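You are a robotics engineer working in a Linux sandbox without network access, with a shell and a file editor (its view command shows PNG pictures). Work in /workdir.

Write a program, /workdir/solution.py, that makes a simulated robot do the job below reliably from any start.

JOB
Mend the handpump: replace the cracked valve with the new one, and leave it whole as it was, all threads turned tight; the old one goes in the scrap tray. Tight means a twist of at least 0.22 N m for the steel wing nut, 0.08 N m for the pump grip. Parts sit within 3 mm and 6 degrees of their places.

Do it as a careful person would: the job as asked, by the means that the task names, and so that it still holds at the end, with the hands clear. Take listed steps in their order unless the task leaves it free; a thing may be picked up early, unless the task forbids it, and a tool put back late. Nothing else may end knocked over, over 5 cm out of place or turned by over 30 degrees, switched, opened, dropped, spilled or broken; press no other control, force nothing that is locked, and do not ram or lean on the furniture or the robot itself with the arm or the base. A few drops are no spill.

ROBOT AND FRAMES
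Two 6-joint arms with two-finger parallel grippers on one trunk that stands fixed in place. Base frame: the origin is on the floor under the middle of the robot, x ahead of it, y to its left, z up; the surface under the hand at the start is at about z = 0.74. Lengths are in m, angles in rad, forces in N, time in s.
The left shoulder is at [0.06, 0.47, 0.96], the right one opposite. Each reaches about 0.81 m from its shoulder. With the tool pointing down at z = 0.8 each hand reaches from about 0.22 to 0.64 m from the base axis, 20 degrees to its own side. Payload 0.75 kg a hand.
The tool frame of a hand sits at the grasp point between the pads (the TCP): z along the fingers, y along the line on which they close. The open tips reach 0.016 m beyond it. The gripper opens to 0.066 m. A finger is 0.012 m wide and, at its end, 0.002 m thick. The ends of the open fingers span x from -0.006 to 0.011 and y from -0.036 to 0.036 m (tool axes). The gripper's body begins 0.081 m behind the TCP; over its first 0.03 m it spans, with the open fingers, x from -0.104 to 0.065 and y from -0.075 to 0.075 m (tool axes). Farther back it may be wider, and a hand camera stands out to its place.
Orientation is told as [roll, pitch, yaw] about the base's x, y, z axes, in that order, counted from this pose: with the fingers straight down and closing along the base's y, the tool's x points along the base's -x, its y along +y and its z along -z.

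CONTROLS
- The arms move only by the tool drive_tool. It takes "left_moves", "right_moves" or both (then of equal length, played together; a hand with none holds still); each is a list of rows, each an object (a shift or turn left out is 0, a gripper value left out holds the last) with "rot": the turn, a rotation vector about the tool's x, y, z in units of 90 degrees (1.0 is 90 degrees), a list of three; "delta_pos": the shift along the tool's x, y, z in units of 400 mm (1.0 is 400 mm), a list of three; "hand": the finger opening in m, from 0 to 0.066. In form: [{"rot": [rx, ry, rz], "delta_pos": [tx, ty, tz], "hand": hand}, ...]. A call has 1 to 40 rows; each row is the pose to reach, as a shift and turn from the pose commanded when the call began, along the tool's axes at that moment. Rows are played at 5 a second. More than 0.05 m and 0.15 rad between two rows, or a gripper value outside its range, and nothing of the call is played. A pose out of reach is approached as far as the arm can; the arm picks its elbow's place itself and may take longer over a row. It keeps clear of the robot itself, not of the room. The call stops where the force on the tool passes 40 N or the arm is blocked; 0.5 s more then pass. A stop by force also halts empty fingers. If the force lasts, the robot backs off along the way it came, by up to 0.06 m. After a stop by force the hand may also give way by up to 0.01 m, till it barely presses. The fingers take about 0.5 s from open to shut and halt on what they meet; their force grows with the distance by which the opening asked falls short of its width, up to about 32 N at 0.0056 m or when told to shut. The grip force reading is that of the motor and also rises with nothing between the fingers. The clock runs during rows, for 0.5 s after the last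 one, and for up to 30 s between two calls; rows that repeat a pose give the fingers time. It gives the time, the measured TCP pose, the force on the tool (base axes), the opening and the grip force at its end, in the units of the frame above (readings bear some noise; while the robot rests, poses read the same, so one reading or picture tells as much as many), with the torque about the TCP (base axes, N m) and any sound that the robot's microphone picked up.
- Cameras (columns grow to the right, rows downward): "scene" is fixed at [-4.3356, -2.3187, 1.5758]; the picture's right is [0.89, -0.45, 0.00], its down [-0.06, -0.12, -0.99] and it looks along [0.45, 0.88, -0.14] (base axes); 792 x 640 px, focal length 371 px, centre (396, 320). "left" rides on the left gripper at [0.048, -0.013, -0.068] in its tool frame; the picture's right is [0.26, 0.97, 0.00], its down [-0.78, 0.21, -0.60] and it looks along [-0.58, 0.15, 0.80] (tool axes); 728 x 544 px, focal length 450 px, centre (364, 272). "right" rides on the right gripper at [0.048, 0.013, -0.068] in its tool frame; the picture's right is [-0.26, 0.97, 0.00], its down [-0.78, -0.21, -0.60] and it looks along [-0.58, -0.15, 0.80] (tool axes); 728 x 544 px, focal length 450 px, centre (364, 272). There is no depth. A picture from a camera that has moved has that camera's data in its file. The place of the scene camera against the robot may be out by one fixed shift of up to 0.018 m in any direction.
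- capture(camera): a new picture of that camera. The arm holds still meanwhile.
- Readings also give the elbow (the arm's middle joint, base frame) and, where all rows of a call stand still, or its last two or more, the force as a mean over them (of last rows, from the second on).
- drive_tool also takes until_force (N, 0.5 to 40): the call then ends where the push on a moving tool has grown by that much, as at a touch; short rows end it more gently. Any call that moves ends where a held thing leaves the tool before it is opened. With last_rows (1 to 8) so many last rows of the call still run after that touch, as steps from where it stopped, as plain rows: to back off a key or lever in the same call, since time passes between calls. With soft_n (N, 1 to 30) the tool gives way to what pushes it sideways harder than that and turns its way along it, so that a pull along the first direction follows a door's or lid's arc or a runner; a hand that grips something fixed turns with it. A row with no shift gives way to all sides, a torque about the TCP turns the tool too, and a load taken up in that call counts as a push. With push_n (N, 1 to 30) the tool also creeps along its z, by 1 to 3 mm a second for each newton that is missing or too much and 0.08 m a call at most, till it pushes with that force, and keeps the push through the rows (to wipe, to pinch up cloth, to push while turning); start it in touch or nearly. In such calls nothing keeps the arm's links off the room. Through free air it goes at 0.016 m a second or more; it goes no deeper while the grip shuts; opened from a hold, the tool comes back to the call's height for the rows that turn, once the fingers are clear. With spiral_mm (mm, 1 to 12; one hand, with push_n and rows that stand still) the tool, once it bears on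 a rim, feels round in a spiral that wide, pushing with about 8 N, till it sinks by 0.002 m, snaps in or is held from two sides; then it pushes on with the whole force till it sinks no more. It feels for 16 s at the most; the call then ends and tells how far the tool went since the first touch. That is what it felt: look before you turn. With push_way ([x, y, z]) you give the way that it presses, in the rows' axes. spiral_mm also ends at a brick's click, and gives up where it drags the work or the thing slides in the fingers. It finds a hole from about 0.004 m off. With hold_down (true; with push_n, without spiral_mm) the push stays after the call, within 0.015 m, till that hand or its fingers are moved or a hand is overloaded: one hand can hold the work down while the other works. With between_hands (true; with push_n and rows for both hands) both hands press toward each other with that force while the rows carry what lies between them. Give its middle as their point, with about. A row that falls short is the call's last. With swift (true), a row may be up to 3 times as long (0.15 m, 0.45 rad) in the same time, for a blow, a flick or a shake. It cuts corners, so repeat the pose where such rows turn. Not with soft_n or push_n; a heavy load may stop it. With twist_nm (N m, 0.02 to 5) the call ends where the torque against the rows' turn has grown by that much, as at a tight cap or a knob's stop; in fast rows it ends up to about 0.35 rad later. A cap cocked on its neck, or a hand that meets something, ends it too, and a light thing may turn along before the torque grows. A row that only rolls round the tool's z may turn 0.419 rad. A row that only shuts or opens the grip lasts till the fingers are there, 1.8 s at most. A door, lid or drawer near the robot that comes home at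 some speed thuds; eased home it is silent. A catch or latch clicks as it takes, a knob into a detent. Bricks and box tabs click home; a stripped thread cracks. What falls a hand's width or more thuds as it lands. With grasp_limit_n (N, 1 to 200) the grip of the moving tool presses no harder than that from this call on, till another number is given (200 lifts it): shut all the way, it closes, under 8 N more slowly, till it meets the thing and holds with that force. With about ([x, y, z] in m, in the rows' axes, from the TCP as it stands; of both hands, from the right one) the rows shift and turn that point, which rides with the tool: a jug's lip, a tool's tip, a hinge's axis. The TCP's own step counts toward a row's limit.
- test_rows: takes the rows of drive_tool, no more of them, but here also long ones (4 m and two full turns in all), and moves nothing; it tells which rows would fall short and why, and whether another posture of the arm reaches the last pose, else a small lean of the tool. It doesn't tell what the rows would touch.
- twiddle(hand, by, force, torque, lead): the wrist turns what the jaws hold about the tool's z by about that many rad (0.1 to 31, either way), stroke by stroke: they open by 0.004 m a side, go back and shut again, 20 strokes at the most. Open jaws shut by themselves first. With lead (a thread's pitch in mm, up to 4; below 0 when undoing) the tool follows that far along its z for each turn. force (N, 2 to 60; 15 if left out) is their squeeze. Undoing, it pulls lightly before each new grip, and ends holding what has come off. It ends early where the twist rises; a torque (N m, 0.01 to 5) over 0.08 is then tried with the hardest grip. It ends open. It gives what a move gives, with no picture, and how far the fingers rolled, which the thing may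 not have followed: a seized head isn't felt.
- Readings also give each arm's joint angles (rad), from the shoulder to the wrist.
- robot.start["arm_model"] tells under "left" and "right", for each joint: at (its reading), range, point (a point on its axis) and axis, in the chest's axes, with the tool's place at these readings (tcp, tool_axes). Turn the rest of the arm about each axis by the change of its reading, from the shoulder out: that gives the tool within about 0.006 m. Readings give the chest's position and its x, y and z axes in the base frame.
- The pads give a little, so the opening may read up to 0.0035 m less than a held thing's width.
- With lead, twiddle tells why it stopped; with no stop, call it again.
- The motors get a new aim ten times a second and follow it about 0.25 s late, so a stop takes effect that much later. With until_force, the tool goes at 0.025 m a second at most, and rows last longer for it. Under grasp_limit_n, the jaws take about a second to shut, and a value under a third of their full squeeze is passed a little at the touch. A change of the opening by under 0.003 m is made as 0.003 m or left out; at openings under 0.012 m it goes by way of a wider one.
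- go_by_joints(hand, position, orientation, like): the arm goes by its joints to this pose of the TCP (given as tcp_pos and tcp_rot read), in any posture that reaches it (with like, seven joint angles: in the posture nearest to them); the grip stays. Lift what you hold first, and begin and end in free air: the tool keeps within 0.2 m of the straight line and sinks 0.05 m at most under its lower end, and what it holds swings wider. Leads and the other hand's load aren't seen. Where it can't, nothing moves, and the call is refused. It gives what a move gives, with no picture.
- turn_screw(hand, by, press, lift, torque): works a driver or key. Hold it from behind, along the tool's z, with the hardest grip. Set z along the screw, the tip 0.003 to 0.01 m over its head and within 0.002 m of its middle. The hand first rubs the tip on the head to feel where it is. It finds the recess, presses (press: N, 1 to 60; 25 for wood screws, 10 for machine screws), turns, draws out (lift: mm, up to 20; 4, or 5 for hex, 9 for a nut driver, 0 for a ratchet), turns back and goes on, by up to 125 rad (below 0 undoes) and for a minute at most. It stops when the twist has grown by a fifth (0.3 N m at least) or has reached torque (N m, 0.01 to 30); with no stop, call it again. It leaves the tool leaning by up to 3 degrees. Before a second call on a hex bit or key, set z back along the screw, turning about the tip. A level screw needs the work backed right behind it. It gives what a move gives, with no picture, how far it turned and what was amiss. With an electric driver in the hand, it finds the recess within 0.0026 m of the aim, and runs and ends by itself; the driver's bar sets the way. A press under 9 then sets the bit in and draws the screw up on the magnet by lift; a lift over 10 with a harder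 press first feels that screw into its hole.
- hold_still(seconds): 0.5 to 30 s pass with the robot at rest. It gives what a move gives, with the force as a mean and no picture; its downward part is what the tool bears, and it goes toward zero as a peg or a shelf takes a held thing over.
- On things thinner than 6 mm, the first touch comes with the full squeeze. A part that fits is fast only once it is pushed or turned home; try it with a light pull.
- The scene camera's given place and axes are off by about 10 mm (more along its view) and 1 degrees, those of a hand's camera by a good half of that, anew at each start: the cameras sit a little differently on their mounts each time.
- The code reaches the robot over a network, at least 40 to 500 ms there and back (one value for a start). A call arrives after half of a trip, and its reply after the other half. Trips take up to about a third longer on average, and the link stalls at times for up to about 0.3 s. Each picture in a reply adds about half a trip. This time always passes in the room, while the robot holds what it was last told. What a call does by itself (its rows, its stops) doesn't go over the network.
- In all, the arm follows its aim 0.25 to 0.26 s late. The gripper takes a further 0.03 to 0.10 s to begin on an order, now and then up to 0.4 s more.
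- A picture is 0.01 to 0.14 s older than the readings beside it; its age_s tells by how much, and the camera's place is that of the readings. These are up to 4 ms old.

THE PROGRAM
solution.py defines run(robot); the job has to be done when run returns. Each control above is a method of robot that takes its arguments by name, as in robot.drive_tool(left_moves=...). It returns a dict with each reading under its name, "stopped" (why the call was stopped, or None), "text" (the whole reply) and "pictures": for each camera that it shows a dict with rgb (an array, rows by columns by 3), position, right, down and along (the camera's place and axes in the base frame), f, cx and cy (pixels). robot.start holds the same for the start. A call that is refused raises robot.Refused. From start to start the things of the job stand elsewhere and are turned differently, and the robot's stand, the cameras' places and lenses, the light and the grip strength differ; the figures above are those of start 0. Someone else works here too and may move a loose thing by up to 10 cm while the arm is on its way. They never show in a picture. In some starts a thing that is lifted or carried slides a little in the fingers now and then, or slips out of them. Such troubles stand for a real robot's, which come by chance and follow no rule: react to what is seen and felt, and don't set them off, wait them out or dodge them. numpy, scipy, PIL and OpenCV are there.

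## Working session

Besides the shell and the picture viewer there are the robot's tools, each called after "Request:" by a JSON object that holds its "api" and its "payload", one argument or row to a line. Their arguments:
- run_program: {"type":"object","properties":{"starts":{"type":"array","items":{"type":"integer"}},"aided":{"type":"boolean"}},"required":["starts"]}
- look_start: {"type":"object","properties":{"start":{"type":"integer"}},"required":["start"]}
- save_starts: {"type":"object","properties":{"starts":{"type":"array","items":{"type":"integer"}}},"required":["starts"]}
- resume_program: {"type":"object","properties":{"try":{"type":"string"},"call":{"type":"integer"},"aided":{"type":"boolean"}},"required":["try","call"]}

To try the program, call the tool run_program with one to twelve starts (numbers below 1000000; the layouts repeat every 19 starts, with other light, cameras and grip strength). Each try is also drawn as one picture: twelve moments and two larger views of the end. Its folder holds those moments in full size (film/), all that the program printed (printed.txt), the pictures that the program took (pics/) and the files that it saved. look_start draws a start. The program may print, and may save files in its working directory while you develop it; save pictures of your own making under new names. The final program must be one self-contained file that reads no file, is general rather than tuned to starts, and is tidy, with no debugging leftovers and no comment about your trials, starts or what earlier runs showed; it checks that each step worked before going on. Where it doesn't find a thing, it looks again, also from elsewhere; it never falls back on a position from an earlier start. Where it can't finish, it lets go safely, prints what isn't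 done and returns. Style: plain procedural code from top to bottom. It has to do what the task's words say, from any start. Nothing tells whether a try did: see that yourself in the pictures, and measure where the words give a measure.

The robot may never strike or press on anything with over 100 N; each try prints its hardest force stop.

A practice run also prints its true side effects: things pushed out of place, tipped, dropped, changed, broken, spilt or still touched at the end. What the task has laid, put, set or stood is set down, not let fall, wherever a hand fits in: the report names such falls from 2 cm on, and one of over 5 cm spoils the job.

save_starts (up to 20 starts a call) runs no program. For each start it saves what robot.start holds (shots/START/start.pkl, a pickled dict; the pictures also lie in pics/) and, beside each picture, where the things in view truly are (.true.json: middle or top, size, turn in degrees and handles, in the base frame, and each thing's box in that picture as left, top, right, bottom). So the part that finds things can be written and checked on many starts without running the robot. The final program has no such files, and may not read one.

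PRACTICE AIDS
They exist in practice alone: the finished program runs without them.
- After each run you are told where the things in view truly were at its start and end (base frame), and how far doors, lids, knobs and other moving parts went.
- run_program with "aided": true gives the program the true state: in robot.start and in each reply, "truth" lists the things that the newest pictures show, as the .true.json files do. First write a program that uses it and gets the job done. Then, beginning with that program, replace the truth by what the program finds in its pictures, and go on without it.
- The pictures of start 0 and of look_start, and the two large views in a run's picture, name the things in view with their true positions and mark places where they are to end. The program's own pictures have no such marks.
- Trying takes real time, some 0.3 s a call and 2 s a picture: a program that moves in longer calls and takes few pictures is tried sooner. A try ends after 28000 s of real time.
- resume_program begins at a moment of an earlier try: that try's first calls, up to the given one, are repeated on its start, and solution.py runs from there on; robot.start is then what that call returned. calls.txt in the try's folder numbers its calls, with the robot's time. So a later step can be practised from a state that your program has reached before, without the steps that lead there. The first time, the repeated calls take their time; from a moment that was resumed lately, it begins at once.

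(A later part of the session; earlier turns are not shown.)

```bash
            make_way(left["other"])
            return
        except Slipped as slip:
            print(slip)


def in_tray(things):
    valve = things["old valve"]
    return not valve["holder"] and (np.abs((inverse(things["tray"]["at"]) @ valve["at"])[:3, 3]) < [0.05, 0.035, 0.015]).all()


def open_pump(arm):
    for _ in range(3):
        try:
            if at_home(arm["things"], "barrel", 0.01):
                lift_off_stack(arm)
            return
        except Slipped as slip:
            print(slip)
            check_stack(arm)
    raise Trouble("the barrel would not stay in the fingers")


def close_pump(arm):
    for _ in range(4):
        try:
            check_stack(arm)
            if at_home(arm["things"], "barrel"):
                return square_grip(arm)
            put_back_stack(arm)
        except Slipped as slip:
            print(slip)
    raise Trouble("the pump's upper part does not sit on its base")


def screw_on(arm, name):
    for _ in attempts(arm, name, 3):
        try:
            put_in(arm, name)
            return run_down(arm, name, 0.0003)
        except Slipped as slip:
            print(slip)


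STEPS = [
    ("find the pump, the new valve and the scrap tray", get_to_know),
    ("take off the left wing nut", lambda arm: take_out(arm, "left nut")),
    ("take off the right wing nut", lambda arm: take_out(arm, "right nut")),
    ("lift off barrel, head and cover", open_pump),
    ("take out the cage", lambda arm: take_out(arm, "cage")),
    ("put the cracked valve in the scrap tray", scrap_old_valve),
    ("put in the new valve", lambda arm: put_in(arm, "new valve")),
    ("put back the cage", lambda arm: put_in(arm, "cage")),
    ("put back barrel, head and cover", close_pump),
    ("screw on the left wing nut", lambda arm: screw_on(arm, "left nut")),
    ("screw on the right wing nut", lambda arm: screw_on(arm, "right nut")),
]


def set_up(robot):
    things = {name: new_thing(solids, pose(HOMES[name]) if name not in ("new valve", "tray") else None)
              for name, solids in SHAPES.items()}
    left, right = new_arm(robot, "left", things), new_arm(robot, "right", things)
    left["other"], right["other"] = right, left
    return left


E
cat > x7.py <<'E'
def creep(L,name,axes,most):
    T=L['things']
    for k in range(6):
        if stroke(L,name,axes,-1.7,.06,twist_nm=.1)<-1.5: continue
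        r0=L['joints'][5]; ok=False
        while L['aim'][5]>-3.0:
            send(L,[rolled(L['aim'],L['aim'][5]-.03)]*2)
            note('TWIST',name,np.degrees(L['aim'][5]).round(2),np.degrees(L['joints'][5]).round(2),round(twist_of(L),3),L['gap'],L['reply']['left_finger_force'])
            if twist_of(L)>most or 'crack' in L['reply']['text']: ok=True; break
        T[name]['at']=T[name]['at']@spun(L['joints'][5]-r0)
        if ok: break
    check_nut(L,name,axes)
def run(robot):
    spy(robot)
    L=set_up(robot)
    for k,(title,step) in enumerate(STEPS):
        note('#####',title); step(L); checkpoint(L,k+1)
    A={n:fork_axes(L,n) for n in NUTS}
    for most in (.15,.28,.45):
        for name in list(NUTS)[::-1]:
            check_nut(L,name,A[name])
            creep(L,name,A[name],most)
        checkpoint(L,int(most*100))
    creep(L,'left nut',A['left nut'],2.2)
E
python - <<'E'
s=open('/workdir/dev/dev_hooks.py').read()
import re
s=re.sub(r"for k,S in \{.*?\}\.items\(\)","for k,S in SHAPES.items()",s)
open('/workdir/dev/dev_hooks.py','w').write(s)
s=open('/workdir/dev/vis.py').read()
s=re.sub(r"for k,S in \{.*?\}\.items\(\)","for k,S in SHAPES.items()",s)
open('/workdir/dev/vis.py','w').write(s)
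E
./mk.sh x7.py; python -m py_compile ../solution.py; cat > lint.py <<'E'
import ast,builtins,sys
src=open('/workdir/solution.py').read(); tree=ast.parse(src)
import symtable
top=symtable.symtable(src,'s','exec')
defined={s.get_name() for s in top.get_symbols() if s.is_assigned() or s.is_imported() or s.is_namespace()}|set(dir(builtins))
used=set()
def walk(t):
    for s in t.get_symbols():
        if s.is_global() and s.is_referenced():
            used.add(s.get_name())
            if s.get_name() not in defined: print('undefined',s.get_name(),'in',t.get_name())
        if t.get_type()=='function' and s.is_local() and not s.is_referenced() and not s.get_name().startswith(('_','.')) and not any(s.get_name() in [x.get_name() for x in c.get_symbols()] for c in t.get_children()): print('unused local',s.get_name(),'in',t.get_name())
    for c in t.get_children(): walk(c)
walk(top)
print('unused:',sorted(defined-set(dir(builtins))-used))
sig={n.name:n for n in tree.body if isinstance(n,ast.FunctionDef)}
for n in ast.walk(tree):
    if isinstance(n,ast.Call) and isinstance(n.func,ast.Name) and n.func.id in sig and not any(isinstance(a,ast.Starred) for a in n.args):
        f=sig[n.func.id].args; names=[a.arg for a in f.args]; need=len(names)-len(f.defaults)
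        kw=[k.arg for k in n.keywords if k.arg]
        if (len(n.args)>len(names) and not f.vararg) or len(n.args)+len([k for k in kw if k in names[:need]])<need or (not f.kwarg and any(k not in names for k in kw)): print('bad call',n.func.id,n.lineno)
E
python lint.py
```

```text
unused local low in prism
unused local high in prism
unused local frame in moved
unused local edges in moved
unused local xs in section
unused local ys in section
unused local spacing in visible_edges
unused local strength in edge_maps
unused local way in edge_maps
unused local arm in line_to
unused local without in clearance_test
unused local arm in rows_between
unused local top in route
unused local arm in ease_of
unused local without in sight_pump
unused local hiding in look_at
unused local solids in find_pump
unused local hiding in find_pump
unused local hand in find_pump
unused local middle in tray_guesses
unused local angle in tray_guesses
unused local height in grasps_of
unused local at in way_to_take
unused local last in way_to_take
unused local arm in leans_for
unused local place in leans_for
unused local high in stroke
unused local leans in unscrew
unused local at in unscrew
unused local self in persistent_id
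unused local self in persistent_load
unused local view in keep
unused local k in creep
unused: ['io', 'restore', 'run', 'time']
```

```bash
cd /workdir; ls dev; wc -l dev/*.py solution.py; cat dev/mk.sh; cat dev/p00_head.py dev/p10_math.py dev/p20_solids.py dev/p25_parts.py
```

```text
ba.py
ba0.npy
ba0.py
body0.py
dev_hooks.py
e1.py
e2.py
e3.py
fing0.py
fing1.py
kerr.py
kerr2.py
kin0.py
lib0.py
lint.py
m1.py
m2.py
m3.py
m4.py
m5.py
m6.py
m7.py
m8.py
m9.py
mk.sh
model0.py
old
p00_head.py
p10_math.py
p20_solids.py
p25_parts.py
p30_fit.py
p40_arm.py
p45_paths.py
p50_calib.py
p60_things.py
p65_carry.py
p70_nuts.py
p72_stack.py
p75_job.py
pump1.pkl
pump1.py
pump2.pkl
pump2.py
pump3.pkl
pump3.py
rect0.py
s.py
vis.py
x1.py
x2.py
x3.py
x4.py
x5.py
x6.py
x7.py
    51 dev/ba.py
    30 dev/ba0.py
    24 dev/body0.py
    42 dev/dev_hooks.py
    23 dev/e1.py
    40 dev/e2.py
    21 dev/e3.py
    26 dev/fing0.py
    33 dev/fing1.py
    13 dev/kerr.py
    31 dev/kerr2.py
    25 dev/kin0.py
    55 dev/lib0.py
    21 dev/lint.py
    15 dev/m1.py
    24 dev/m2.py
    19 dev/m3.py
    14 dev/m4.py
    33 dev/m5.py
     9 dev/m6.py
    17 dev/m7.py
     7 dev/m8.py
    12 dev/m9.py
    34 dev/model0.py
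     7 dev/p00_head.py
    66 dev/p10_math.py
   173 dev/p20_solids.py
    99 dev/p25_parts.py
   189 dev/p30_fit.py
   217 dev/p40_arm.py
   188 dev/p45_paths.py
   202 dev/p50_calib.py
   129 dev/p60_things.py
   185 dev/p65_carry.py
   127 dev/p70_nuts.py
   221 dev/p72_stack.py
   162 dev/p75_job.py
    45 dev/pump1.py
    13 dev/pump2.py
    47 dev/pump3.py
    23 dev/rect0.py
     9 dev/s.py
    56 dev/vis.py
    22 dev/x1.py
    51 dev/x2.py
    42 dev/x3.py
    26 dev/x4.py
    49 dev/x5.py
    34 dev/x6.py
    24 dev/x7.py
  2031 solution.py
  5056 total
#!/bin/bash
cd /workdir/dev; cat p00_head.py p10_math.py p20_solids.py p25_parts.py p30_fit.py p40_arm.py p45_paths.py p50_calib.py $(ls p6*.py p7*.py 2>/dev/null) dev_hooks.py "$@" > ../solution.py
import heapq

import cv2
import numpy as np
from scipy.optimize import least_squares
from scipy.spatial.transform import Rotation

# ---------------------------------------------------------------- poses

UP = np.array([0.0, 0.0, 1.0])
FINGERS_DOWN = np.diag([-1.0, 1.0, -1.0])


def turn(vector):
    return cv2.Rodrigues(np.array(vector, float))[0]


def turn_vector(matrix):
    return Rotation.from_matrix(matrix).as_rotvec()


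def pose(place=(0, 0, 0), axes=None):
    out = np.eye(4)
    out[:3, 3] = place
    if axes is not None:
        out[:3, :3] = axes
    return out


def inverse(frame):
    return pose(-frame[:3, :3].T @ frame[:3, 3], frame[:3, :3].T)


def apply(frame, points):
    return np.asarray(points, float) @ frame[:3, :3].T + frame[:3, 3]


def about(pivot, vector, shift=(0, 0, 0)):
    """The motion that turns round a pivot and then shifts."""
    axes = turn(vector)
    pivot = np.asarray(pivot, float)
    return pose(pivot - axes @ pivot + shift, axes)


def unit(vector):
    vector = np.asarray(vector, float)
    return vector / np.maximum(np.linalg.norm(vector, axis=-1, keepdims=True), 1e-12)


def wrap(angle, period=2 * np.pi):
    return (angle + period / 2) % period - period / 2


def heading(vector):
    return np.arctan2(vector[1], vector[0])


def spun(angle, place=(0, 0, 0)):
    return pose(place, turn([0, 0, angle]))


def above(frame, height):
    return pose(height * UP) @ frame


def yaw_of(frame):
    return heading(frame[:3, 0])


def tilt_of(frame):
    return np.arccos(np.clip(frame[2, 2], -1, 1))


# ---------------------------------------------------------------- shapes and how they look

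TINTS = {  # (blue minus red, green excess), both as shares of the brightness
    "blue": (0.30, 0.0), "wood": (-0.27, 0.02), "board": (-0.27, 0.02), "steel": (0.0, 0.0), "chrome": (0.0, 0.0),
    "white": (-0.08, 0.0), "brass": (-0.36, 0.08), "red": (-0.45, -0.17),
    "leather": (-0.34, -0.03), "black": (-0.03, 0.0), "room": (-0.10, 0.02),
}
STUFFS = list(TINTS)
TINT_TABLE = np.array(list(TINTS.values()))
CLEAR_TINT = 0.14  # stuffs that differ by less are told apart by their brightness
HIDES, OUTLINE, CREASES = 0, 1, 2  # which of a solid's edges are looked for in pictures


def frustum(low, high, stuff, frame=None, edges=OUTLINE):
    """The convex solid between two level outlines (anticlockwise, corner for corner)."""
    low, high = np.array(low, float), np.array(high, float)
    low_next, high_next = np.roll(low, -1, axis=0), np.roll(high, -1, axis=0)
    out = unit(np.cross(low_next - low, high - low))
    return dict(normals=np.vstack([out, UP, -UP]), offsets=np.r_[(out * low).sum(1), high[0, 2], -low[0, 2]],
                starts=np.vstack([low, high, low]), ends=np.vstack([low_next, high_next, high]),
                stuff=STUFFS.index(stuff), frame=np.eye(4) if frame is None else frame, edges=edges)


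def prism(outline, low, high, stuff, frame=None, edges=OUTLINE):
    return frustum([(x, y, low) for x, y in outline], [(x, y, high) for x, y in outline], stuff, frame, edges)


def block(low, high, stuff, frame=None, edges=OUTLINE):
    outline = [(low[0], low[1]), (high[0], low[1]), (high[0], high[1]), (low[0], high[1])]
    return prism(outline, low[2], high[2], stuff, frame, edges)


def drum(start, end, radius, stuff, bore=0.0, edges=OUTLINE):
    """A cylinder, or a tube, between two points."""
    start, end = np.array(start, float), np.array(end, float)
    z = unit(end - start)
    x = unit(np.cross([0.0, 1.0, 0.0] if abs(z[1]) < 0.9 else [1.0, 0.0, 0.0], z))
    return dict(radius=radius, bore=bore, length=np.linalg.norm(end - start), stuff=STUFFS.index(stuff),
                frame=pose(start, np.c_[x, np.cross(z, x), z]), edges=edges)


def post(y, low, high, radius, stuff, bore=0.0, edges=OUTLINE):
    return drum((0, y, low), (0, y, high), radius, stuff, bore, edges)


def rounded(corners, radii):
    """An outline with its corners rounded off."""
    corners = np.array(corners, float)
    out = []
    for i, (corner, radius) in enumerate(zip(corners, np.broadcast_to(radii, len(corners)))):
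        back, on = unit(corners[i - 1] - corner), unit(corners[(i + 1) % len(corners)] - corner)
        half = np.arccos(back @ on) / 2
        centre = corner + unit(back + on) * radius / np.sin(half)
        first = heading(corner + back * radius / np.tan(half) - centre)
        for angle in first + np.linspace(0, np.pi - 2 * half, 4):
            out.append(centre + radius * np.array([np.cos(angle), np.sin(angle)]))
    return out


def moved(solids, frame, edges=CREASES):
    """The same solids in another place."""
    return [dict(solid, frame=frame @ solid["frame"], edges=min(solid["edges"], edges)) for solid in solids]


def span_in_circle(origin, rays, radius):
    a = np.maximum(rays[:, 0] ** 2 + rays[:, 1] ** 2, 1e-12)
    b = rays[:, :2] @ origin[:2]
    root = b * b - a * (origin[:2] @ origin[:2] - radius ** 2)
    half = np.sqrt(np.maximum(root, 0))
    return np.where(root > 0, (-b - half) / a, np.inf), np.where(root > 0, (-b + half) / a, -np.inf)


def cast(solids, eye, rays):
    """For each ray from the eye: how far it goes, and which solid stops it (-1 for none)."""
    depth, index = np.full(len(rays), np.inf), np.full(len(rays), -1)
    for i, solid in enumerate(solids):
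        origin = apply(inverse(solid["frame"]), eye)
        local = rays @ solid["frame"][:3, :3]
        if "radius" in solid:
            along = np.where(np.abs(local[:, 2]) < 1e-9, 1e-9, local[:, 2])
            one, two = -origin[2] / along, (solid["length"] - origin[2]) / along
            enter, leave = span_in_circle(origin, local, solid["radius"])
            enter, leave = np.maximum(enter, np.minimum(one, two)), np.minimum(leave, np.maximum(one, two))
            if solid["bore"]:
                hole_in, hole_out = span_in_circle(origin, local, solid["bore"])
                enter = np.where((hole_in <= enter) & (enter < hole_out), hole_out, enter)
        else:
            rate = local @ solid["normals"].T
            reach = (solid["offsets"] - solid["normals"] @ origin) / np.where(np.abs(rate) < 1e-9, 1e-9, rate)
            enter = np.where(rate < 0, reach, -np.inf).max(1)
            leave = np.where(rate < 0, np.inf, reach).min(1)
        hit = (enter < leave) & (enter > 0) & (enter < depth)
        depth[hit], index[hit] = enter[hit], i
    return depth, index


def facing(solids, index, points):
    """The normals at points that lie on the solids given by index."""
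    normals = np.zeros_like(points)
    for i in np.unique(index[index >= 0]):
        solid, here = solids[i], index == i
        local = apply(inverse(solid["frame"]), points[here])
        if "radius" in solid:
            on_end = np.minimum(local[:, 2:], solid["length"] - local[:, 2:]) < 1e-6
            local = np.where(on_end, np.sign(local[:, 2:] - 1e-5) * UP, unit(local * [1, 1, 0]))
        else:
            local = solid["normals"][(local @ solid["normals"].T - solid["offsets"]).argmax(1)]
        normals[here] = local @ solid["frame"][:3, :3].T
    return normals


def outline_points(solid, eye, pitch):
    """Points along a solid's edges and contours as seen from the eye, with their directions."""
    origin = apply(inverse(solid["frame"]), eye)
    points, tangents = [], []
    if "radius" in solid:
        starts, ends = [], []
        for radius in (solid["radius"], solid["bore"]):
            if radius:
                angle = np.linspace(0, 2 * np.pi, max(12, int(2 * np.pi * radius / pitch)), endpoint=False)
                ring = np.c_[np.cos(angle), np.sin(angle), 0 * angle]
                for z in (0.0, solid["length"]):
                    points.append(radius * ring + z * UP)
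                    tangents.append(np.cross(UP, ring))
        away = np.hypot(origin[0], origin[1])
        if away > solid["radius"]:
            for angle in heading(origin) + np.array([-1, 1]) * np.arccos(solid["radius"] / away):
                starts.append(solid["radius"] * np.array([np.cos(angle), np.sin(angle), 0]))
                ends.append(starts[-1] + solid["length"] * UP)
    else:
        starts, ends = solid["starts"], solid["ends"]
    for start, end in zip(starts, ends):
        count = max(1, int(np.linalg.norm(end - start) / pitch))
        points.append(start + (np.arange(count)[:, None] + 0.5) / count * (end - start))
        tangents.append(np.tile(unit(end - start), (count, 1)))
    return apply(solid["frame"], np.vstack(points)), np.vstack(tangents) @ solid["frame"][:3, :3].T


def skin(solids, pitch=0.006):
    """Points all over the solids."""
    points = []
    for solid in solids:
        if "radius" in solid:
            angle = np.linspace(0, 2 * np.pi, 6 + int(2 * np.pi * solid["radius"] / pitch), endpoint=False)
            low = solid["radius"] * np.c_[np.cos(angle), np.sin(angle), 0 * angle]
            high = low + solid["length"] * UP
        else:
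            starts, ends = np.split(solid["starts"], 3), np.split(solid["ends"], 3)
            counts = 1 + (np.linalg.norm(ends[0] - starts[0], axis=1) / pitch).astype(int)
            low, high = (np.vstack([np.linspace(a, b, n, endpoint=False) for a, b, n in zip(starts[i], ends[i], counts)])
                         for i in (0, 1))
        middle = high.mean(0)
        layers = [np.linspace(low, high, 2 + int(np.linalg.norm(high[0] - low[0]) / pitch)),
                  np.linspace(middle + 0 * high, high, 1 + int(np.linalg.norm(high - middle, axis=1).min() / pitch),
                              endpoint=False)]
        points.append(apply(solid["frame"], np.vstack([layer.reshape(-1, 3) for layer in layers])))
    return np.vstack(points)


def distance_to(solids, points):
    """About how far the nearest of the points is from the solids (below zero inside one)."""
    least = 1.0
    for solid in solids if len(points) else []:
        local = apply(inverse(solid["frame"]), points)
        if "radius" in solid:
            away = np.maximum(np.hypot(local[:, 0], local[:, 1]) - solid["radius"],
                              np.maximum(-local[:, 2], local[:, 2] - solid["length"]))
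        else:
            away = (solid["normals"] @ local.T - solid["offsets"][:, None]).max(0)
        least = min(least, away.min())
    return least


# ---------------------------------------------------------------- the parts
# The pump's frame: origin on the bench under the barrel, z up, the spout towards -x.

BENCH_HEIGHT = 0.74
ROD_Y = 0.06
ROD_TOP = 0.174
COVER_TOP = 0.162
SEAT_FLOOR, SEAT_RIM = 0.035, 0.045
BENCH = [block((-1.5, -1.5, -0.02), (1.5, 1.5, 0), "wood", edges=HIDES)]
FLANGE = np.array([(0.0475, 0), (0.0156, 0.0776), (-0.0156, 0.0776), (-0.0475, 0), (-0.0156, -0.0776), (0.0156, -0.0776)])
BASE = [
    block((-0.0593, -0.0994, 0), (0.0593, 0.0994, 0.0157), "board"),
    block((-0.0105, -0.1214, 0), (0.0105, 0.1214, 0.0045), "steel"),
    prism(rounded(FLANGE, [0.0457, 0.0104, 0.0104] * 2), 0.0168, 0.0339, "blue"),
    prism(rounded(FLANGE - 0.0011 * unit(FLANGE), [0.0457, 0.0104, 0.0104] * 2), 0.0157, SEAT_FLOOR, "blue"),
    drum((0.03, 0, 0.025), (0.095, 0, 0.025), 0.008, "brass", edges=HIDES),
    post(0, SEAT_FLOOR, SEAT_RIM, 0.024, "brass", bore=0.021, edges=CREASES),
    post(0, SEAT_FLOOR, SEAT_FLOOR + 0.0002, 0.0118, "black"),
    post(ROD_Y, SEAT_FLOOR, ROD_TOP, 0.0037, "steel"),
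    post(-ROD_Y, SEAT_FLOOR, ROD_TOP, 0.0037, "steel"),
]
BARREL = [post(0, SEAT_FLOOR, 0.125, 0.0292, "white")]
HEAD = [
    post(0, 0.1179, 0.1532, 0.0337, "blue"),
    post(ROD_Y, 0.129, 0.1532, 0.0107, "blue"),
    post(-ROD_Y, 0.129, 0.1532, 0.0107, "blue"),
    block((-0.0053, -ROD_Y, 0.1292), (0.0053, ROD_Y, 0.1532), "blue"),
    drum((-0.0621, 0, 0.139), (-0.03, 0, 0.139), 0.00875, "blue"),
    drum((-0.0621, 0, 0.139), (-0.074, 0, 0.1272), 0.00875, "blue"),
]
COVER = [
    block((-0.0217, -0.074, 0.1532), (0.0217, 0.074, COVER_TOP), "blue"),
    prism([(0.0336, -0.013), (0.0336, 0.013), (0.0217, 0.026), (-0.0217, 0.026), (-0.0336, 0.013),
           (-0.0336, -0.013), (-0.0217, -0.026), (0.0217, -0.026)], 0.1532, COVER_TOP, "blue"),
    post(0, COVER_TOP, 0.174, 0.0107, "brass"),
    post(ROD_Y, 0.161, COVER_TOP + 0.0001, 0.0053, "black"),
    post(-ROD_Y, 0.161, COVER_TOP + 0.0001, 0.0053, "black"),
]
PLUNGER = [
    post(0, COVER_TOP, 0.2, 0.0046, "steel"),
    post(0, 0.192, 0.21, 0.0087, "brass"),
    drum((-0.0421, 0, 0.214), (0.0421, 0, 0.214), 0.0109, "red"),
]

# The loose parts have their origin in the middle of their underside. A nut's wings lie along y.
WING_PLANE = pose(axes=np.array([[0.0, 0, 1], [1, 0, 0], [0, 1, 0]]))
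WING = np.array([(0.007, 0.0011), (0.019, 0.0051), (0.0213, 0.0175), (0.0191, 0.0206), (0.0111, 0.02), (0.0069, 0.0105)])
NUT = [post(0, 0, 0.0115, 0.0089, "chrome", edges=CREASES), post(0, 0.011, 0.0116, 0.0043, "black"),
       prism(WING, -0.002, 0.002, "chrome", WING_PLANE, CREASES),
       prism(WING[::-1] * [-1, 1], -0.002, 0.002, "chrome", WING_PLANE, CREASES)]
STEM = [post(0, 0.0036, 0.0056, 0.0119, "brass"), post(0, 0.0056, 0.0223, 0.0069, "brass", edges=CREASES)]
OLD_VALVE = [post(0, 0, 0.0036, 0.0203, "black")] + STEM
NEW_VALVE = [post(0, 0, 0.0036, 0.0203, "leather")] + STEM
CAGE = [post(0, 0, 0.005, 0.0195, "brass", edges=HIDES), post(0, 0.005, 0.009, 0.024, "brass"),
        post(0, 0.009, 0.025, 0.02, "brass", edges=HIDES), post(0, 0.025, 0.0272, 0.024, "brass"),
        post(0, 0.0272, 0.029, 0.0222, "brass", edges=CREASES)]
RIM = np.array([(0.065, -0.044), (0.065, 0.044), (0.059, 0.05), (-0.059, 0.05),
                (-0.065, 0.044), (-0.065, -0.044), (-0.059, -0.05), (0.059, -0.05)])
TRAY_FLOOR = 0.004
TRAY = [prism(RIM, 0, TRAY_FLOOR, "steel")] + [prism([a, b, 0.95 * b, 0.95 * a], TRAY_FLOOR, 0.03, "steel")
                                               for a, b in zip(RIM, np.roll(RIM, -1, axis=0))]

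SHAPES = {"base": BASE, "barrel": BARREL + HEAD, "cover": COVER, "grip": PLUNGER, "left nut": NUT, "right nut": NUT,
          "cage": CAGE, "old valve": OLD_VALVE, "new valve": NEW_VALVE, "tray": TRAY}
NUTS = ("left nut", "right nut")
STACKED = ("barrel", "cover", "grip")
HOMES = {name: np.array(place, float) for name, place in {  # where the parts sit in the whole pump
    "base": (0, 0, 0), "barrel": (0, 0, 0), "cover": (0, 0, 0), "grip": (0, 0, 0),
    "left nut": (0, ROD_Y, COVER_TOP), "right nut": (0, -ROD_Y, COVER_TOP),
    "old valve": (0, 0, SEAT_FLOOR), "new valve": (0, 0, SEAT_FLOOR), "cage": (0, 0, 0.04)}.items()}
NUT_GRIP = dict(height=0.0035, opening=0.03, width=0.0163)  # the fingertips' height, and the gap before and after
VALVE_GRIP = dict(height=0.01, opening=0.028, width=0.0126)
GRIPS = {"left nut": NUT_GRIP, "right nut": NUT_GRIP, "old valve": VALVE_GRIP, "new valve": VALVE_GRIP,
         "cage": dict(height=0.016, opening=0.062, width=0.047)}

FINGER_END = 0.0165
TIPS = np.array([0.003, 0.0, FINGER_END])


def finger_piece(gap, side, near, far, edges=OUTLINE):
    """The stretch of a finger between two distances from its end, in the tool's frame."""
    def section(back):
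        xs = (-0.0019 - 0.36 * back, 0.008 + 0.199 * back)
        ys = sorted([side * (gap / 2 + 0.1 * back), side * (gap / 2 + 0.0017 + 0.448 * back)])
        return [(xs[i], ys[j], FINGER_END - back) for i, j in ((0, 0), (1, 0), (1, 1), (0, 1))]

    return frustum(section(far), section(near), "black", edges=edges)


def fingers(gap):
    """Both fingers as the hand's camera sees them."""
    solids = []
    for side in (-1, 1):
        solids += [finger_piece(gap, side, 0.0, 0.052), finger_piece(gap, side, 0.052, 0.09, edges=HIDES),
                   drum((0.015, side * (gap / 2 + 0.005), -0.056), (0.015, side * (gap / 2 + 0.032), -0.056),
                        0.019, "black", edges=HIDES)]
    return solids
```

```bash
cd /workdir; cat dev/p30_fit.py dev/p40_arm.py
```

```text
# ---------------------------------------------------------------- fitting shapes to a picture

def prepare(picture):
    """A picture with the layers that the edge search works on."""
    rgb = np.asarray(picture["rgb"], np.float32)
    soft = cv2.GaussianBlur(rgb, (0, 0), 1.0)
    total = soft.sum(2) + 24
    tint = np.dstack([(soft[..., 2] - soft[..., 0]) / total,
                      (soft[..., 1] - (soft[..., 0] + soft[..., 2]) / 2) / total, np.log(total)])
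    return dict(rgb=cv2.GaussianBlur(rgb, (0, 0), 0.6), tint=tint, f=float(picture["f"]),
                centre=np.array([picture["cx"], picture["cy"]], float) - 0.5,
                size=np.array(rgb.shape[1::-1]))


def project(view, camera, points):
    local = apply(inverse(camera), points)
    return view["centre"] + view["f"] * local[..., :2] / np.maximum(local[..., 2:], 1e-4)


def rays_through(view, camera, pixels):
    pixels = np.asarray(pixels, float).reshape(-1, 2)
    return unit(np.c_[(pixels - view["centre"]) / view["f"], np.ones(len(pixels))]) @ camera[:3, :3].T


def stuff_along(solids, eye, rays):
    """The stuff that each ray meets first, with its distance and its solid."""
    depth, index = cast(solids, eye, rays)
    return np.array([solid["stuff"] for solid in solids] + [STUFFS.index("room")])[index], depth, index


def visible_edges(view, solids, camera, spacing):
    """Edge points in view that part two stuffs, or two faces of one, with the stuff on either side."""
    eye = camera[:3, 3]
    shown = [solid for solid in solids if solid["edges"]]
    found = [outline_points(solid, eye, spacing * max(np.linalg.norm(solid["frame"][:3, 3] - eye), 0.05) / view["f"])
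             for solid in shown]
    points, tangents = np.vstack([f[0] for f in found]), np.vstack([f[1] for f in found])
    creased = np.repeat([solid["edges"] == CREASES for solid in shown], [len(f[0]) for f in found])
    pixels = project(view, camera, points)
    normals = unit(project(view, camera, points + 1e-4 * tangents) - pixels)[:, ::-1] * [1, -1]
    keep = ((pixels > 4) & (pixels < view["size"] - 5)).all(1) & ((points - eye) @ camera[:3, 2] > 0.02)
    keep[keep] = cast(solids, eye, unit(points[keep] - eye))[0] > np.linalg.norm(points[keep] - eye, axis=1) - 0.0008
    points, pixels, normals, creased = points[keep], pixels[keep], normals[keep], creased[keep]
    rays = rays_through(view, camera, np.vstack([pixels + step * normals for step in (-2.5, -0.6, 0.6, 2.5)]))
    stuffs, depth, index = stuff_along(solids, eye, rays)
    stuffs, faces = stuffs.reshape(4, -1), facing(solids, index, eye + np.minimum(depth, 9)[:, None] * rays).reshape(4, -1, 3)
    alike = (faces[1:] * faces[:-1]).sum(2)
    creased &= (alike[0] > 0.7) & (alike[1] < 0.5) & (alike[2] > 0.7)
    keep = (stuffs[0] == stuffs[1]) & (stuffs[2] == stuffs[3]) & ((stuffs[1] != stuffs[2]) | creased)
    chrome = stuffs[1:3] == STUFFS.index("chrome")
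    mirroring = chrome & (faces[1:3, :, 2] < 0.3)  # upright chrome takes on the colour of what lies round it
    keep &= ~mirroring.any(0) | (chrome & ~mirroring).any(0)
    return points[keep], pixels[keep], normals[keep], stuffs[1, keep], stuffs[2, keep]


def profiles(layer, pixels, normals, steps):
    """A layer's values across each edge point, averaged a little along the edge."""
    total = 0
    for aside in (-1.5, 0.0, 1.5):
        spots = (pixels + aside * normals[:, ::-1] * [1, -1])[:, None] + steps[None, :, None] * normals[:, None]
        total = total + cv2.remap(layer, spots.astype(np.float32), None, cv2.INTER_LINEAR,
                                  borderMode=cv2.BORDER_REPLICATE)
    return total / 3


def search_edges(view, pixels, normals, before, after, reach):
    """How far along its normal each edge lies in the picture, and how clear it is (0 to 1)."""
    steps = np.arange(-reach - 2, reach + 2.1, 1.0)
    tint = profiles(view["tint"], pixels, normals, steps)
    change = tint[:, 4:] - tint[:, :-4]
    wanted = TINT_TABLE[after] - TINT_TABLE[before]
    size = np.linalg.norm(wanted, axis=1, keepdims=True)
    by_tint = (change[..., :2] * unit(wanted)[:, None]).sum(2) / np.maximum(0.6 * size, 0.05)
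    by_light = np.abs(change[..., 2]) / 0.35
    score = np.where(size > CLEAR_TINT, by_tint, 0.6 * by_light + 0.5 * np.clip(by_tint, -1, 1) * (size > 0.04))
    darker = 1.0 * (before == STUFFS.index("black")) - (after == STUFFS.index("black"))
    score = np.where(darker[:, None] != 0, darker[:, None] * change[..., 2] / 0.6, score)
    peak = np.ones(score.shape, bool)
    peak[:, 1:-1] = (score[:, 1:-1] >= score[:, :-2]) & (score[:, 1:-1] >= score[:, 2:])
    rank = np.minimum(score, 1.0) * peak * (1 - 0.5 * np.abs(steps[2:-2]) / (reach + 1))
    best = rank.argmax(1)
    offset, clear = steps[2:-2][best], np.clip(score[np.arange(len(best)), best], 0, 1)
    fine = np.arange(-3.0, 3.1, 0.5)
    colour = profiles(view["rgb"], pixels + offset[:, None] * normals, normals, fine)
    slope = ((colour[:, 2:] - colour[:, :-2]) ** 2).sum(2) ** 2 + 1e-6
    offset = offset + (slope * fine[1:-1]).sum(1) / slope.sum(1)
    return offset, np.where(clear > 0.25, clear, 0.0)


def fit(view, solids, camera, pivot, spread, reaches=(10, 5, 3), behind=(), spacing=5.0):
    """Move the solids till their edges lie on the picture's.

    The solids and the camera are given in one frame. The solids may turn round the pivot and
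    shift, by about `spread` (three turns, three shifts); those in `behind` stay where they are.
    Returns the motion, the share of edge points that match, their number and the covariance.
    """
    pivot = np.asarray(pivot, float)
    prior = 1 / np.asarray(spread, float) ** 2
    state, share, count, information = np.zeros(6), 0.0, 0, np.diag(prior)
    fixed = moved(behind, np.eye(4), edges=HIDES)
    for reach in reaches:
        motion = about(pivot, state[:3], state[3:])
        points, pixels, normals, before, after = visible_edges(
            view, moved(solids, motion) + fixed, camera, spacing * (1.6 if reach > 6 else 1.0))
        if len(points) < 8:
            return motion, 0.0, 0, np.diag(1 / prior)
        offset, clear = search_edges(view, pixels, normals, before, after, reach)
        goal = (pixels * normals).sum(1) + offset
        points = apply(inverse(motion), points)
        for width in np.maximum(reach * np.array([1.0, 0.7, 0.5, 0.35, 0.25, 0.2]), 0.7):
            now = apply(about(pivot, state[:3], state[3:]), points)
            local = apply(inverse(camera), now)
            miss = goal - (project(view, camera, now) * normals).sum(1)
            rate = view["f"] / local[:, 2:] * np.c_[normals, -(normals * local[:, :2]).sum(1) / local[:, 2]]
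            rate = rate @ camera[:3, :3].T
            jacobian = np.c_[np.cross(now - pivot - state[3:], rate), rate]
            weight = clear / (1 + (miss / width) ** 2) ** 2 / max(width, 1.5) ** 2
            information = (jacobian.T * weight) @ jacobian + np.diag(prior)
            state = state + np.linalg.solve(information, jacobian.T @ (weight * miss) - prior * state)
        good = (clear > 0) & (np.abs(miss) < 1.5)
        plain = np.linalg.norm(TINT_TABLE[after] - TINT_TABLE[before], axis=1) > CLEAR_TINT
        share, count = np.average(good, weights=np.where(plain, 1.0, 0.5)), int(good.sum())
    return about(pivot, state[:3], state[3:]), share, count, np.linalg.inv(information)


def stuff_map(view, solids, camera, cell):
    """The stuff that the solids show in each square cell of the picture."""
    columns, rows = view["size"] // cell
    grid = np.dstack(np.meshgrid(np.arange(columns), np.arange(rows)))
    rays = rays_through(view, camera, (grid + 0.5) * cell - 0.5)
    return stuff_along(solids, camera[:3, 3], rays)[0].reshape(rows, columns)


def edge_maps(view, usable):
    """For eight directions, how clear an edge across that direction lies near each pixel."""
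    light = cv2.GaussianBlur(np.log(view["rgb"] + 12), (0, 0), 0.9)
    dx, dy = cv2.Sobel(light, cv2.CV_32F, 1, 0) / 8, cv2.Sobel(light, cv2.CV_32F, 0, 1) / 8
    xx, xy, yy = (dx * dx).sum(2), (dx * dy).sum(2), (dy * dy).sum(2)
    strength = np.clip((np.sqrt(np.hypot(xx - yy, 2 * xy)) - 0.012) / 0.03, 0, 1) * usable
    way = np.arctan2(2 * xy, xx - yy) / 2
    maps = np.array([cv2.dilate((strength * np.clip(1.5 - 2.6 * np.abs(wrap(way - k * np.pi / 8, np.pi)), 0, 1))
                                .astype(np.float32), np.ones((4, 4), np.uint8)) for k in range(8)])
    return maps - 0.4 * maps.mean(0)


def likely_places(view, solids, camera, rests, middle, radius, usable):
    """Poses near the middle, level shifts of the given rests, at which the picture shows the solids' edges."""
    maps, found = edge_maps(view, usable), []
    distance = np.linalg.norm(camera[:3, 3] - [*middle[:2], rests[0][2, 3]])
    patch = min(0.2 * distance, 2 * radius)
    fine = np.linspace(-patch / 2, patch / 2, 2 + int(patch * view["f"] / distance / 3.5))
    shifts = np.c_[np.dstack(np.meshgrid(fine, fine)).reshape(-1, 2), np.zeros(len(fine) ** 2)]
    coarse = patch * np.arange(-np.ceil(radius / patch - 0.5), np.ceil(radius / patch - 0.5) + 1)
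    for centre in np.dstack(np.meshgrid(middle[0] + coarse, middle[1] + coarse)).reshape(-1, 2):
        pixel = project(view, camera, [*centre, rests[0][2, 3]])
        if np.linalg.norm(centre - middle[:2]) > radius + patch / 2 or (pixel < 0).any() or (pixel > view["size"]).any():
            continue
        for rest in rests:
            at = pose([*centre, 0]) @ rest
            points, _, normals, _, _ = visible_edges(view, moved(solids, at) + BENCH, camera, 5.0)
            if len(points) < 20:
                continue
            some = np.linspace(0, len(points) - 1, min(len(points), 70)).astype(int)
            ways = np.round(np.arctan2(normals[some, 1], normals[some, 0]) * 8 / np.pi).astype(int) % 8
            pixels = np.clip(project(view, camera, points[some] + shifts[:, None]) + 1, 0, view["size"] - 1).astype(int)
            scores = maps[ways, pixels[..., 1], pixels[..., 0]].mean(1)
            found.append((scores.max(), pose(shifts[scores.argmax()]) @ at))
    places = []
    for score, at in sorted(found, key=lambda item: -item[0]):
        if score > 0.2 and all(apart(at, other)[0] > 0.008 or apart(at, other)[1] > 0.5 for _, other in places):
            places.append((score, at))
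    note("likely", [(round(float(s), 2), np.round(a[:2, 3], 3)) for s, a in places[:4]])  #dev
    return [at for _, at in places[:4]]


def tint_miss(view, solids, camera, behind):
    """How far the colours in the picture are from those of the solids, at the worst."""
    pixels = project(view, camera, skin(solids, 0.004))
    pixels = pixels[((pixels > 0) & (pixels < view["size"] - 1)).all(1)]
    stuffs, _, index = stuff_along(solids + behind, camera[:3, 3], rays_through(view, camera, pixels))
    tints = view["tint"][pixels[:, 1].astype(int), pixels[:, 0].astype(int), 0]
    misses = [0.0]
    for stuff in set(stuffs[index < len(solids)]):
        here = (stuffs == stuff) & (index < len(solids))
        if here.mean() > 0.15:
            misses.append(abs(np.median(tints[here]) - TINT_TABLE[stuff, 0]))
    return max(misses)


# ---------------------------------------------------------------- the arms
# Poses of the hands are in the pump's frame. Each arm keeps what turns its readings into such
# poses: the offsets of its joints, the place of its base and the place of its camera on the hand.

UPPER_ARM = np.array([0.05955, 0.0, 0.3])
FOREARM, HAND_LENGTH = 0.3, 0.2
WRIST_TO_TOOL = np.array([[0.0, 0, 1], [0, 1, 0], [-1, 0, 0]])
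JOINT_LOW = np.array([-3.0, -1.7, 0.36, -2.95, -1.75, -2.95])
JOINT_HIGH = np.array([3.0, 1.17, 2.95, 2.95, 2.12, 2.95])
OPEN = 0.066
ABOVE_ALL = 0.25  # the height that a hand keeps till its arm has seen the pump


class Trouble(Exception):
    """A step that could not be done."""


class Slipped(Trouble):
    """A thing is not where it should be, in the fingers or elsewhere; the step can be begun again."""


def given_camera(picture):
    before, _, after = np.linalg.svd(np.array([picture[key] for key in ("right", "down", "along")]).T)
    return pose(picture["position"], before @ after)


def new_arm(robot, side, things):
    left = 1 if side == "left" else -1
    arm = dict(robot=robot, side=side, shoulder=np.array([0.06, 0.47 * left, 0.96]),
               signs=np.array([-left, 1, 1, -left, 1, -left]), offsets=np.zeros(6), base=pose(-BENCH_HEIGHT * UP),
               things=things, sightings=[], load=0.0, grip=OPEN, pressing=0, floor=ABOVE_ALL,
               base_doubt=[0.17, 0.1, 0.1] if left > 0 else [0.03, 0.01, 0.01], height_doubt=0.0005 if left > 0 else 0.003)
    read(arm, robot.start)
    arm["mount"] = arm["given_mount"] = inverse(chain(arm, arm["joints"])[0]) @ given_camera(robot.start["pictures"][side])
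    anchor(arm)
    return arm


def chain(arm, joints):
    """The tool's pose for these joint angles, with a point on each joint's axis and its direction."""
    q = joints * arm["signs"]
    upper = turn([0, 0, q[0]]) @ turn([0, q[1], 0])
    fore = upper @ turn([0, q[2] - np.pi / 2, 0]) @ turn([q[3], 0, 0])
    hand = fore @ turn([0, q[4], 0]) @ turn([q[5], 0, 0])
    elbow = arm["shoulder"] + upper @ UPPER_ARM
    wrist = elbow + FOREARM * fore[:, 0]
    points = np.array([arm["shoulder"], arm["shoulder"], elbow, wrist, wrist, wrist])
    axes = np.array([UP, upper[:, 1], upper[:, 1], fore[:, 0], fore[:, 1], hand[:, 0]]) * arm["signs"][:, None]
    return pose(wrist + HAND_LENGTH * hand[:, 0], hand @ WRIST_TO_TOOL), points, axes


def jacobian_of(arm, joints):
    tool, points, axes = chain(arm, joints)
    return np.vstack([np.cross(axes, tool[:3, 3] - points).T, axes.T])


def hand_at(arm, joints=None):
    """Where the hand truly is."""
    return arm["base"] @ chain(arm, (arm["joints"] if joints is None else joints) + arm["offsets"])[0]


def joints_for(arm, hand):
    """The joint readings that put the hand at this pose, or None if it is out of reach."""
    tool = inverse(arm["base"]) @ hand
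    wrist = tool[:3, 3] - HAND_LENGTH * tool[:3, 2] - arm["shoulder"]
    reach, upper, bend = np.linalg.norm(wrist), np.linalg.norm(UPPER_ARM), np.arctan2(UPPER_ARM[0], UPPER_ARM[2])
    if not 0.1 < reach < upper + FOREARM:
        return None
    lift = np.arccos(wrist[2] / reach) - np.arccos((upper ** 2 + reach ** 2 - FOREARM ** 2) / (2 * upper * reach)) - bend
    fold = np.pi - np.arccos((upper ** 2 + FOREARM ** 2 - reach ** 2) / (2 * upper * FOREARM)) + bend
    rest = (turn([0, 0, heading(wrist)]) @ turn([0, lift + fold - np.pi / 2, 0])).T @ tool[:3, :3] @ WRIST_TO_TOOL.T
    joints = np.array([heading(wrist), lift, fold, np.arctan2(rest[1, 0], -rest[2, 0]),
                       np.arccos(np.clip(rest[0, 0], -1, 1)), np.arctan2(rest[0, 1], rest[0, 2])])
    joints = joints * arm["signs"] - arm["offsets"]
    return joints if (joints > JOINT_LOW).all() and (joints < JOINT_HIGH).all() and joints[4] > 0.2 else None


def refined(arm, joints, tool, stiffness):
    """Joint angles near these that agree better with a reading of the tool's pose."""
    now = chain(arm, joints)[0]
    weights = np.array([4.0, 4, 4, 1, 1, 1])
    miss = weights * np.r_[(tool - now)[:3, 3], turn_vector(tool[:3, :3] @ now[:3, :3].T)]
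    rates = weights[:, None] * jacobian_of(arm, joints)
    return joints + np.linalg.solve(rates.T @ rates + stiffness * np.eye(6), rates.T @ miss)


def read(arm, reply):
    """Take in a reply."""
    side = arm["side"]
    axes = Rotation.from_euler("xyz", reply[side + "_tcp_rot"]).as_matrix() @ FINGERS_DOWN
    joints = np.delete(np.array(reply[side + "_joint angles"], float), 2)
    arm["joints"] = refined(arm, joints, pose(reply[side + "_tcp_pos"], axes), 1.0)
    arm["gap"] = reply[side + "_finger_gap"]
    arm["force"] = np.array(reply[side + "_ft_force"], float)
    arm["torque"] = np.array(reply[side + "_wrist_torque"], float)
    arm["reply"] = reply  #dev


def lag_of(arm, joints, way):
    """How far the command must lead the joints, against their weight and their friction."""
    tool, points, axes = chain(arm, joints)
    lever = lambda place: (np.cross(place - points, -UP) * axes).sum(1)
    weight = lever(points[3] + 0.08 * tool[:3, 2]) + arm["load"] * lever(tool[:3, 3])
    weight[1] += 0.4 * lever(points[2])[1]
    friction = np.array([0.3, 0.22 + 0.8 * abs(weight[1]), 0.38, 0.17, 0.12, 0.38])
    return np.radians(way * friction - np.array([0, 2.15, 1.9, 4.0, 4.5, 0]) * weight)


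def anchor(arm):
    """Command the pose that the arm is in, so that the commanded pose is known."""
    arm["way"] = np.zeros(6)
    arm["aim"] = np.clip(arm["joints"] + lag_of(arm, arm["joints"], arm["way"]), JOINT_LOW - 0.05, JOINT_HIGH + 0.05)
    tool = chain(arm, arm["aim"])[0]
    try:
        read(arm, arm["robot"].go_by_joints(
            hand=arm["side"], position=tool[:3, 3].tolist(), like=np.insert(arm["aim"], 2, 0.0).tolist(),
            orientation=Rotation.from_matrix(tool[:3, :3] @ FINGERS_DOWN).as_euler("xyz").tolist()))
    except arm["robot"].Refused:
        note("anchor refused")  #dev
        arm["aim"] = arm["joints"]


def send(arm, aims, grip=None, **options):
    """Play commanded joint angles as rows. Tells whether all of them were played."""
    arm["grip"] = arm["grip"] if grip is None else float(grip)
    steps = [arm["aim"]]
    for aim in aims:
        shift, angle = apart(chain(arm, steps[-1])[0], chain(arm, aim)[0])
        longest = 0.415 if np.array_equal(aim[:5], steps[-1][:5]) else 0.143
        steps += list(np.linspace(steps[-1], aim, 2 + int(max(shift / 0.046, angle / longest)))[1:])
    for first in range(1, len(steps), 40):
        start = inverse(chain(arm, arm["aim"])[0])
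        rows = []
        for arm["aim"] in steps[first:first + 40]:
            step = start @ chain(arm, arm["aim"])[0]
            rows.append(dict(delta_pos=(step[:3, 3] / 0.4).tolist(),
                             rot=(turn_vector(step[:3, :3]) / (np.pi / 2)).tolist(), hand=arm["grip"]))
        reply = arm["robot"].drive_tool(**{arm["side"] + "_moves": rows}, **options)
        read(arm, reply)
        trace(arm, len(rows))  #dev
        stopped = reply["stopped"] or "out of reach" in reply["text"]
        if stopped:
            anchor(arm)
        if held_by(arm) and arm["gap"] < arm["width"] - 0.004:
            count_as_let_go(arm)
            raise Slipped(f"the {arm['side']} hand has lost what it held")
        if stopped:
            return False
    return True


def follow(arm, path, lead=None):
    """The commands that take the joints along a path."""
    aims, last = [], arm["joints"]
    for joints in path:
        moving = np.abs(joints - last) > 2e-4
        arm["way"] = np.where(moving, np.sign(joints - last), arm["way"])
        aims.append(joints + lag_of(arm, joints, arm["way"]) + (0 if lead is None else lead))
        last = joints
    return aims


def between(start, end, share):
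    return pose(start[:3, 3] + share * (end[:3, 3] - start[:3, 3]),
                turn(share * turn_vector(end[:3, :3] @ start[:3, :3].T)) @ start[:3, :3])


def apart(one, other):
    """The distance and the angle between two poses."""
    return np.linalg.norm(one[:3, 3] - other[:3, 3]), np.linalg.norm(turn_vector(one[:3, :3] @ other[:3, :3].T))


def reach_for(arm, hand):
    joints = joints_for(arm, hand)
    if joints is None:
        raise Trouble(f"the {arm['side']} arm cannot reach {np.round(hand[:3, 3], 3)}")
    return joints


def eased(count):
    share = np.arange(1, count + 1) / count
    return share - np.sin(2 * np.pi * share) / (4 * np.pi)


def line_to(arm, start, hand, step):
    """Joint angles along a straight line, about a step apart."""
    shift, angle = apart(start, hand)
    count = int(np.ceil(max(shift / step, angle / min(6 * step, 0.08)))) + 1
    return [reach_for(arm, between(start, hand, share)) for share in eased(count)]


def glide(arm, hand, step=0.01, lead=None):
    """Go in a straight line. Returns the lead that would have made the joints arrive exactly."""
    if not send(arm, follow(arm, line_to(arm, hand_at(arm), hand, step), lead)):
        raise Trouble(f"the {arm['side']} hand was stopped on its way")
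    return np.clip(reach_for(arm, hand) - arm["joints"] + (0 if lead is None else lead), -0.02, 0.02)


def set_grip(arm, gap, rows=2, **options):
    return send(arm, [arm["aim"]] * rows, gap, **options)


def tool_axes(azimuth, lean, spin=0.0):
    """Fingers down, then leaning towards the azimuth; at no spin they close across that way."""
    return turn([0, 0, azimuth]) @ turn([0, -lean, 0]) @ turn([0, 0, spin]) @ FINGERS_DOWN


def tips_at(place, axes):
    """The hand's pose that has the middle of the fingertips at a place."""
    return pose(np.asarray(place) - axes @ TIPS, axes)


def bearing(arm, place):
    """The azimuth from the arm's shoulder to a place."""
    return heading(np.asarray(place)[:2] - apply(arm["base"], arm["shoulder"])[:2])
```

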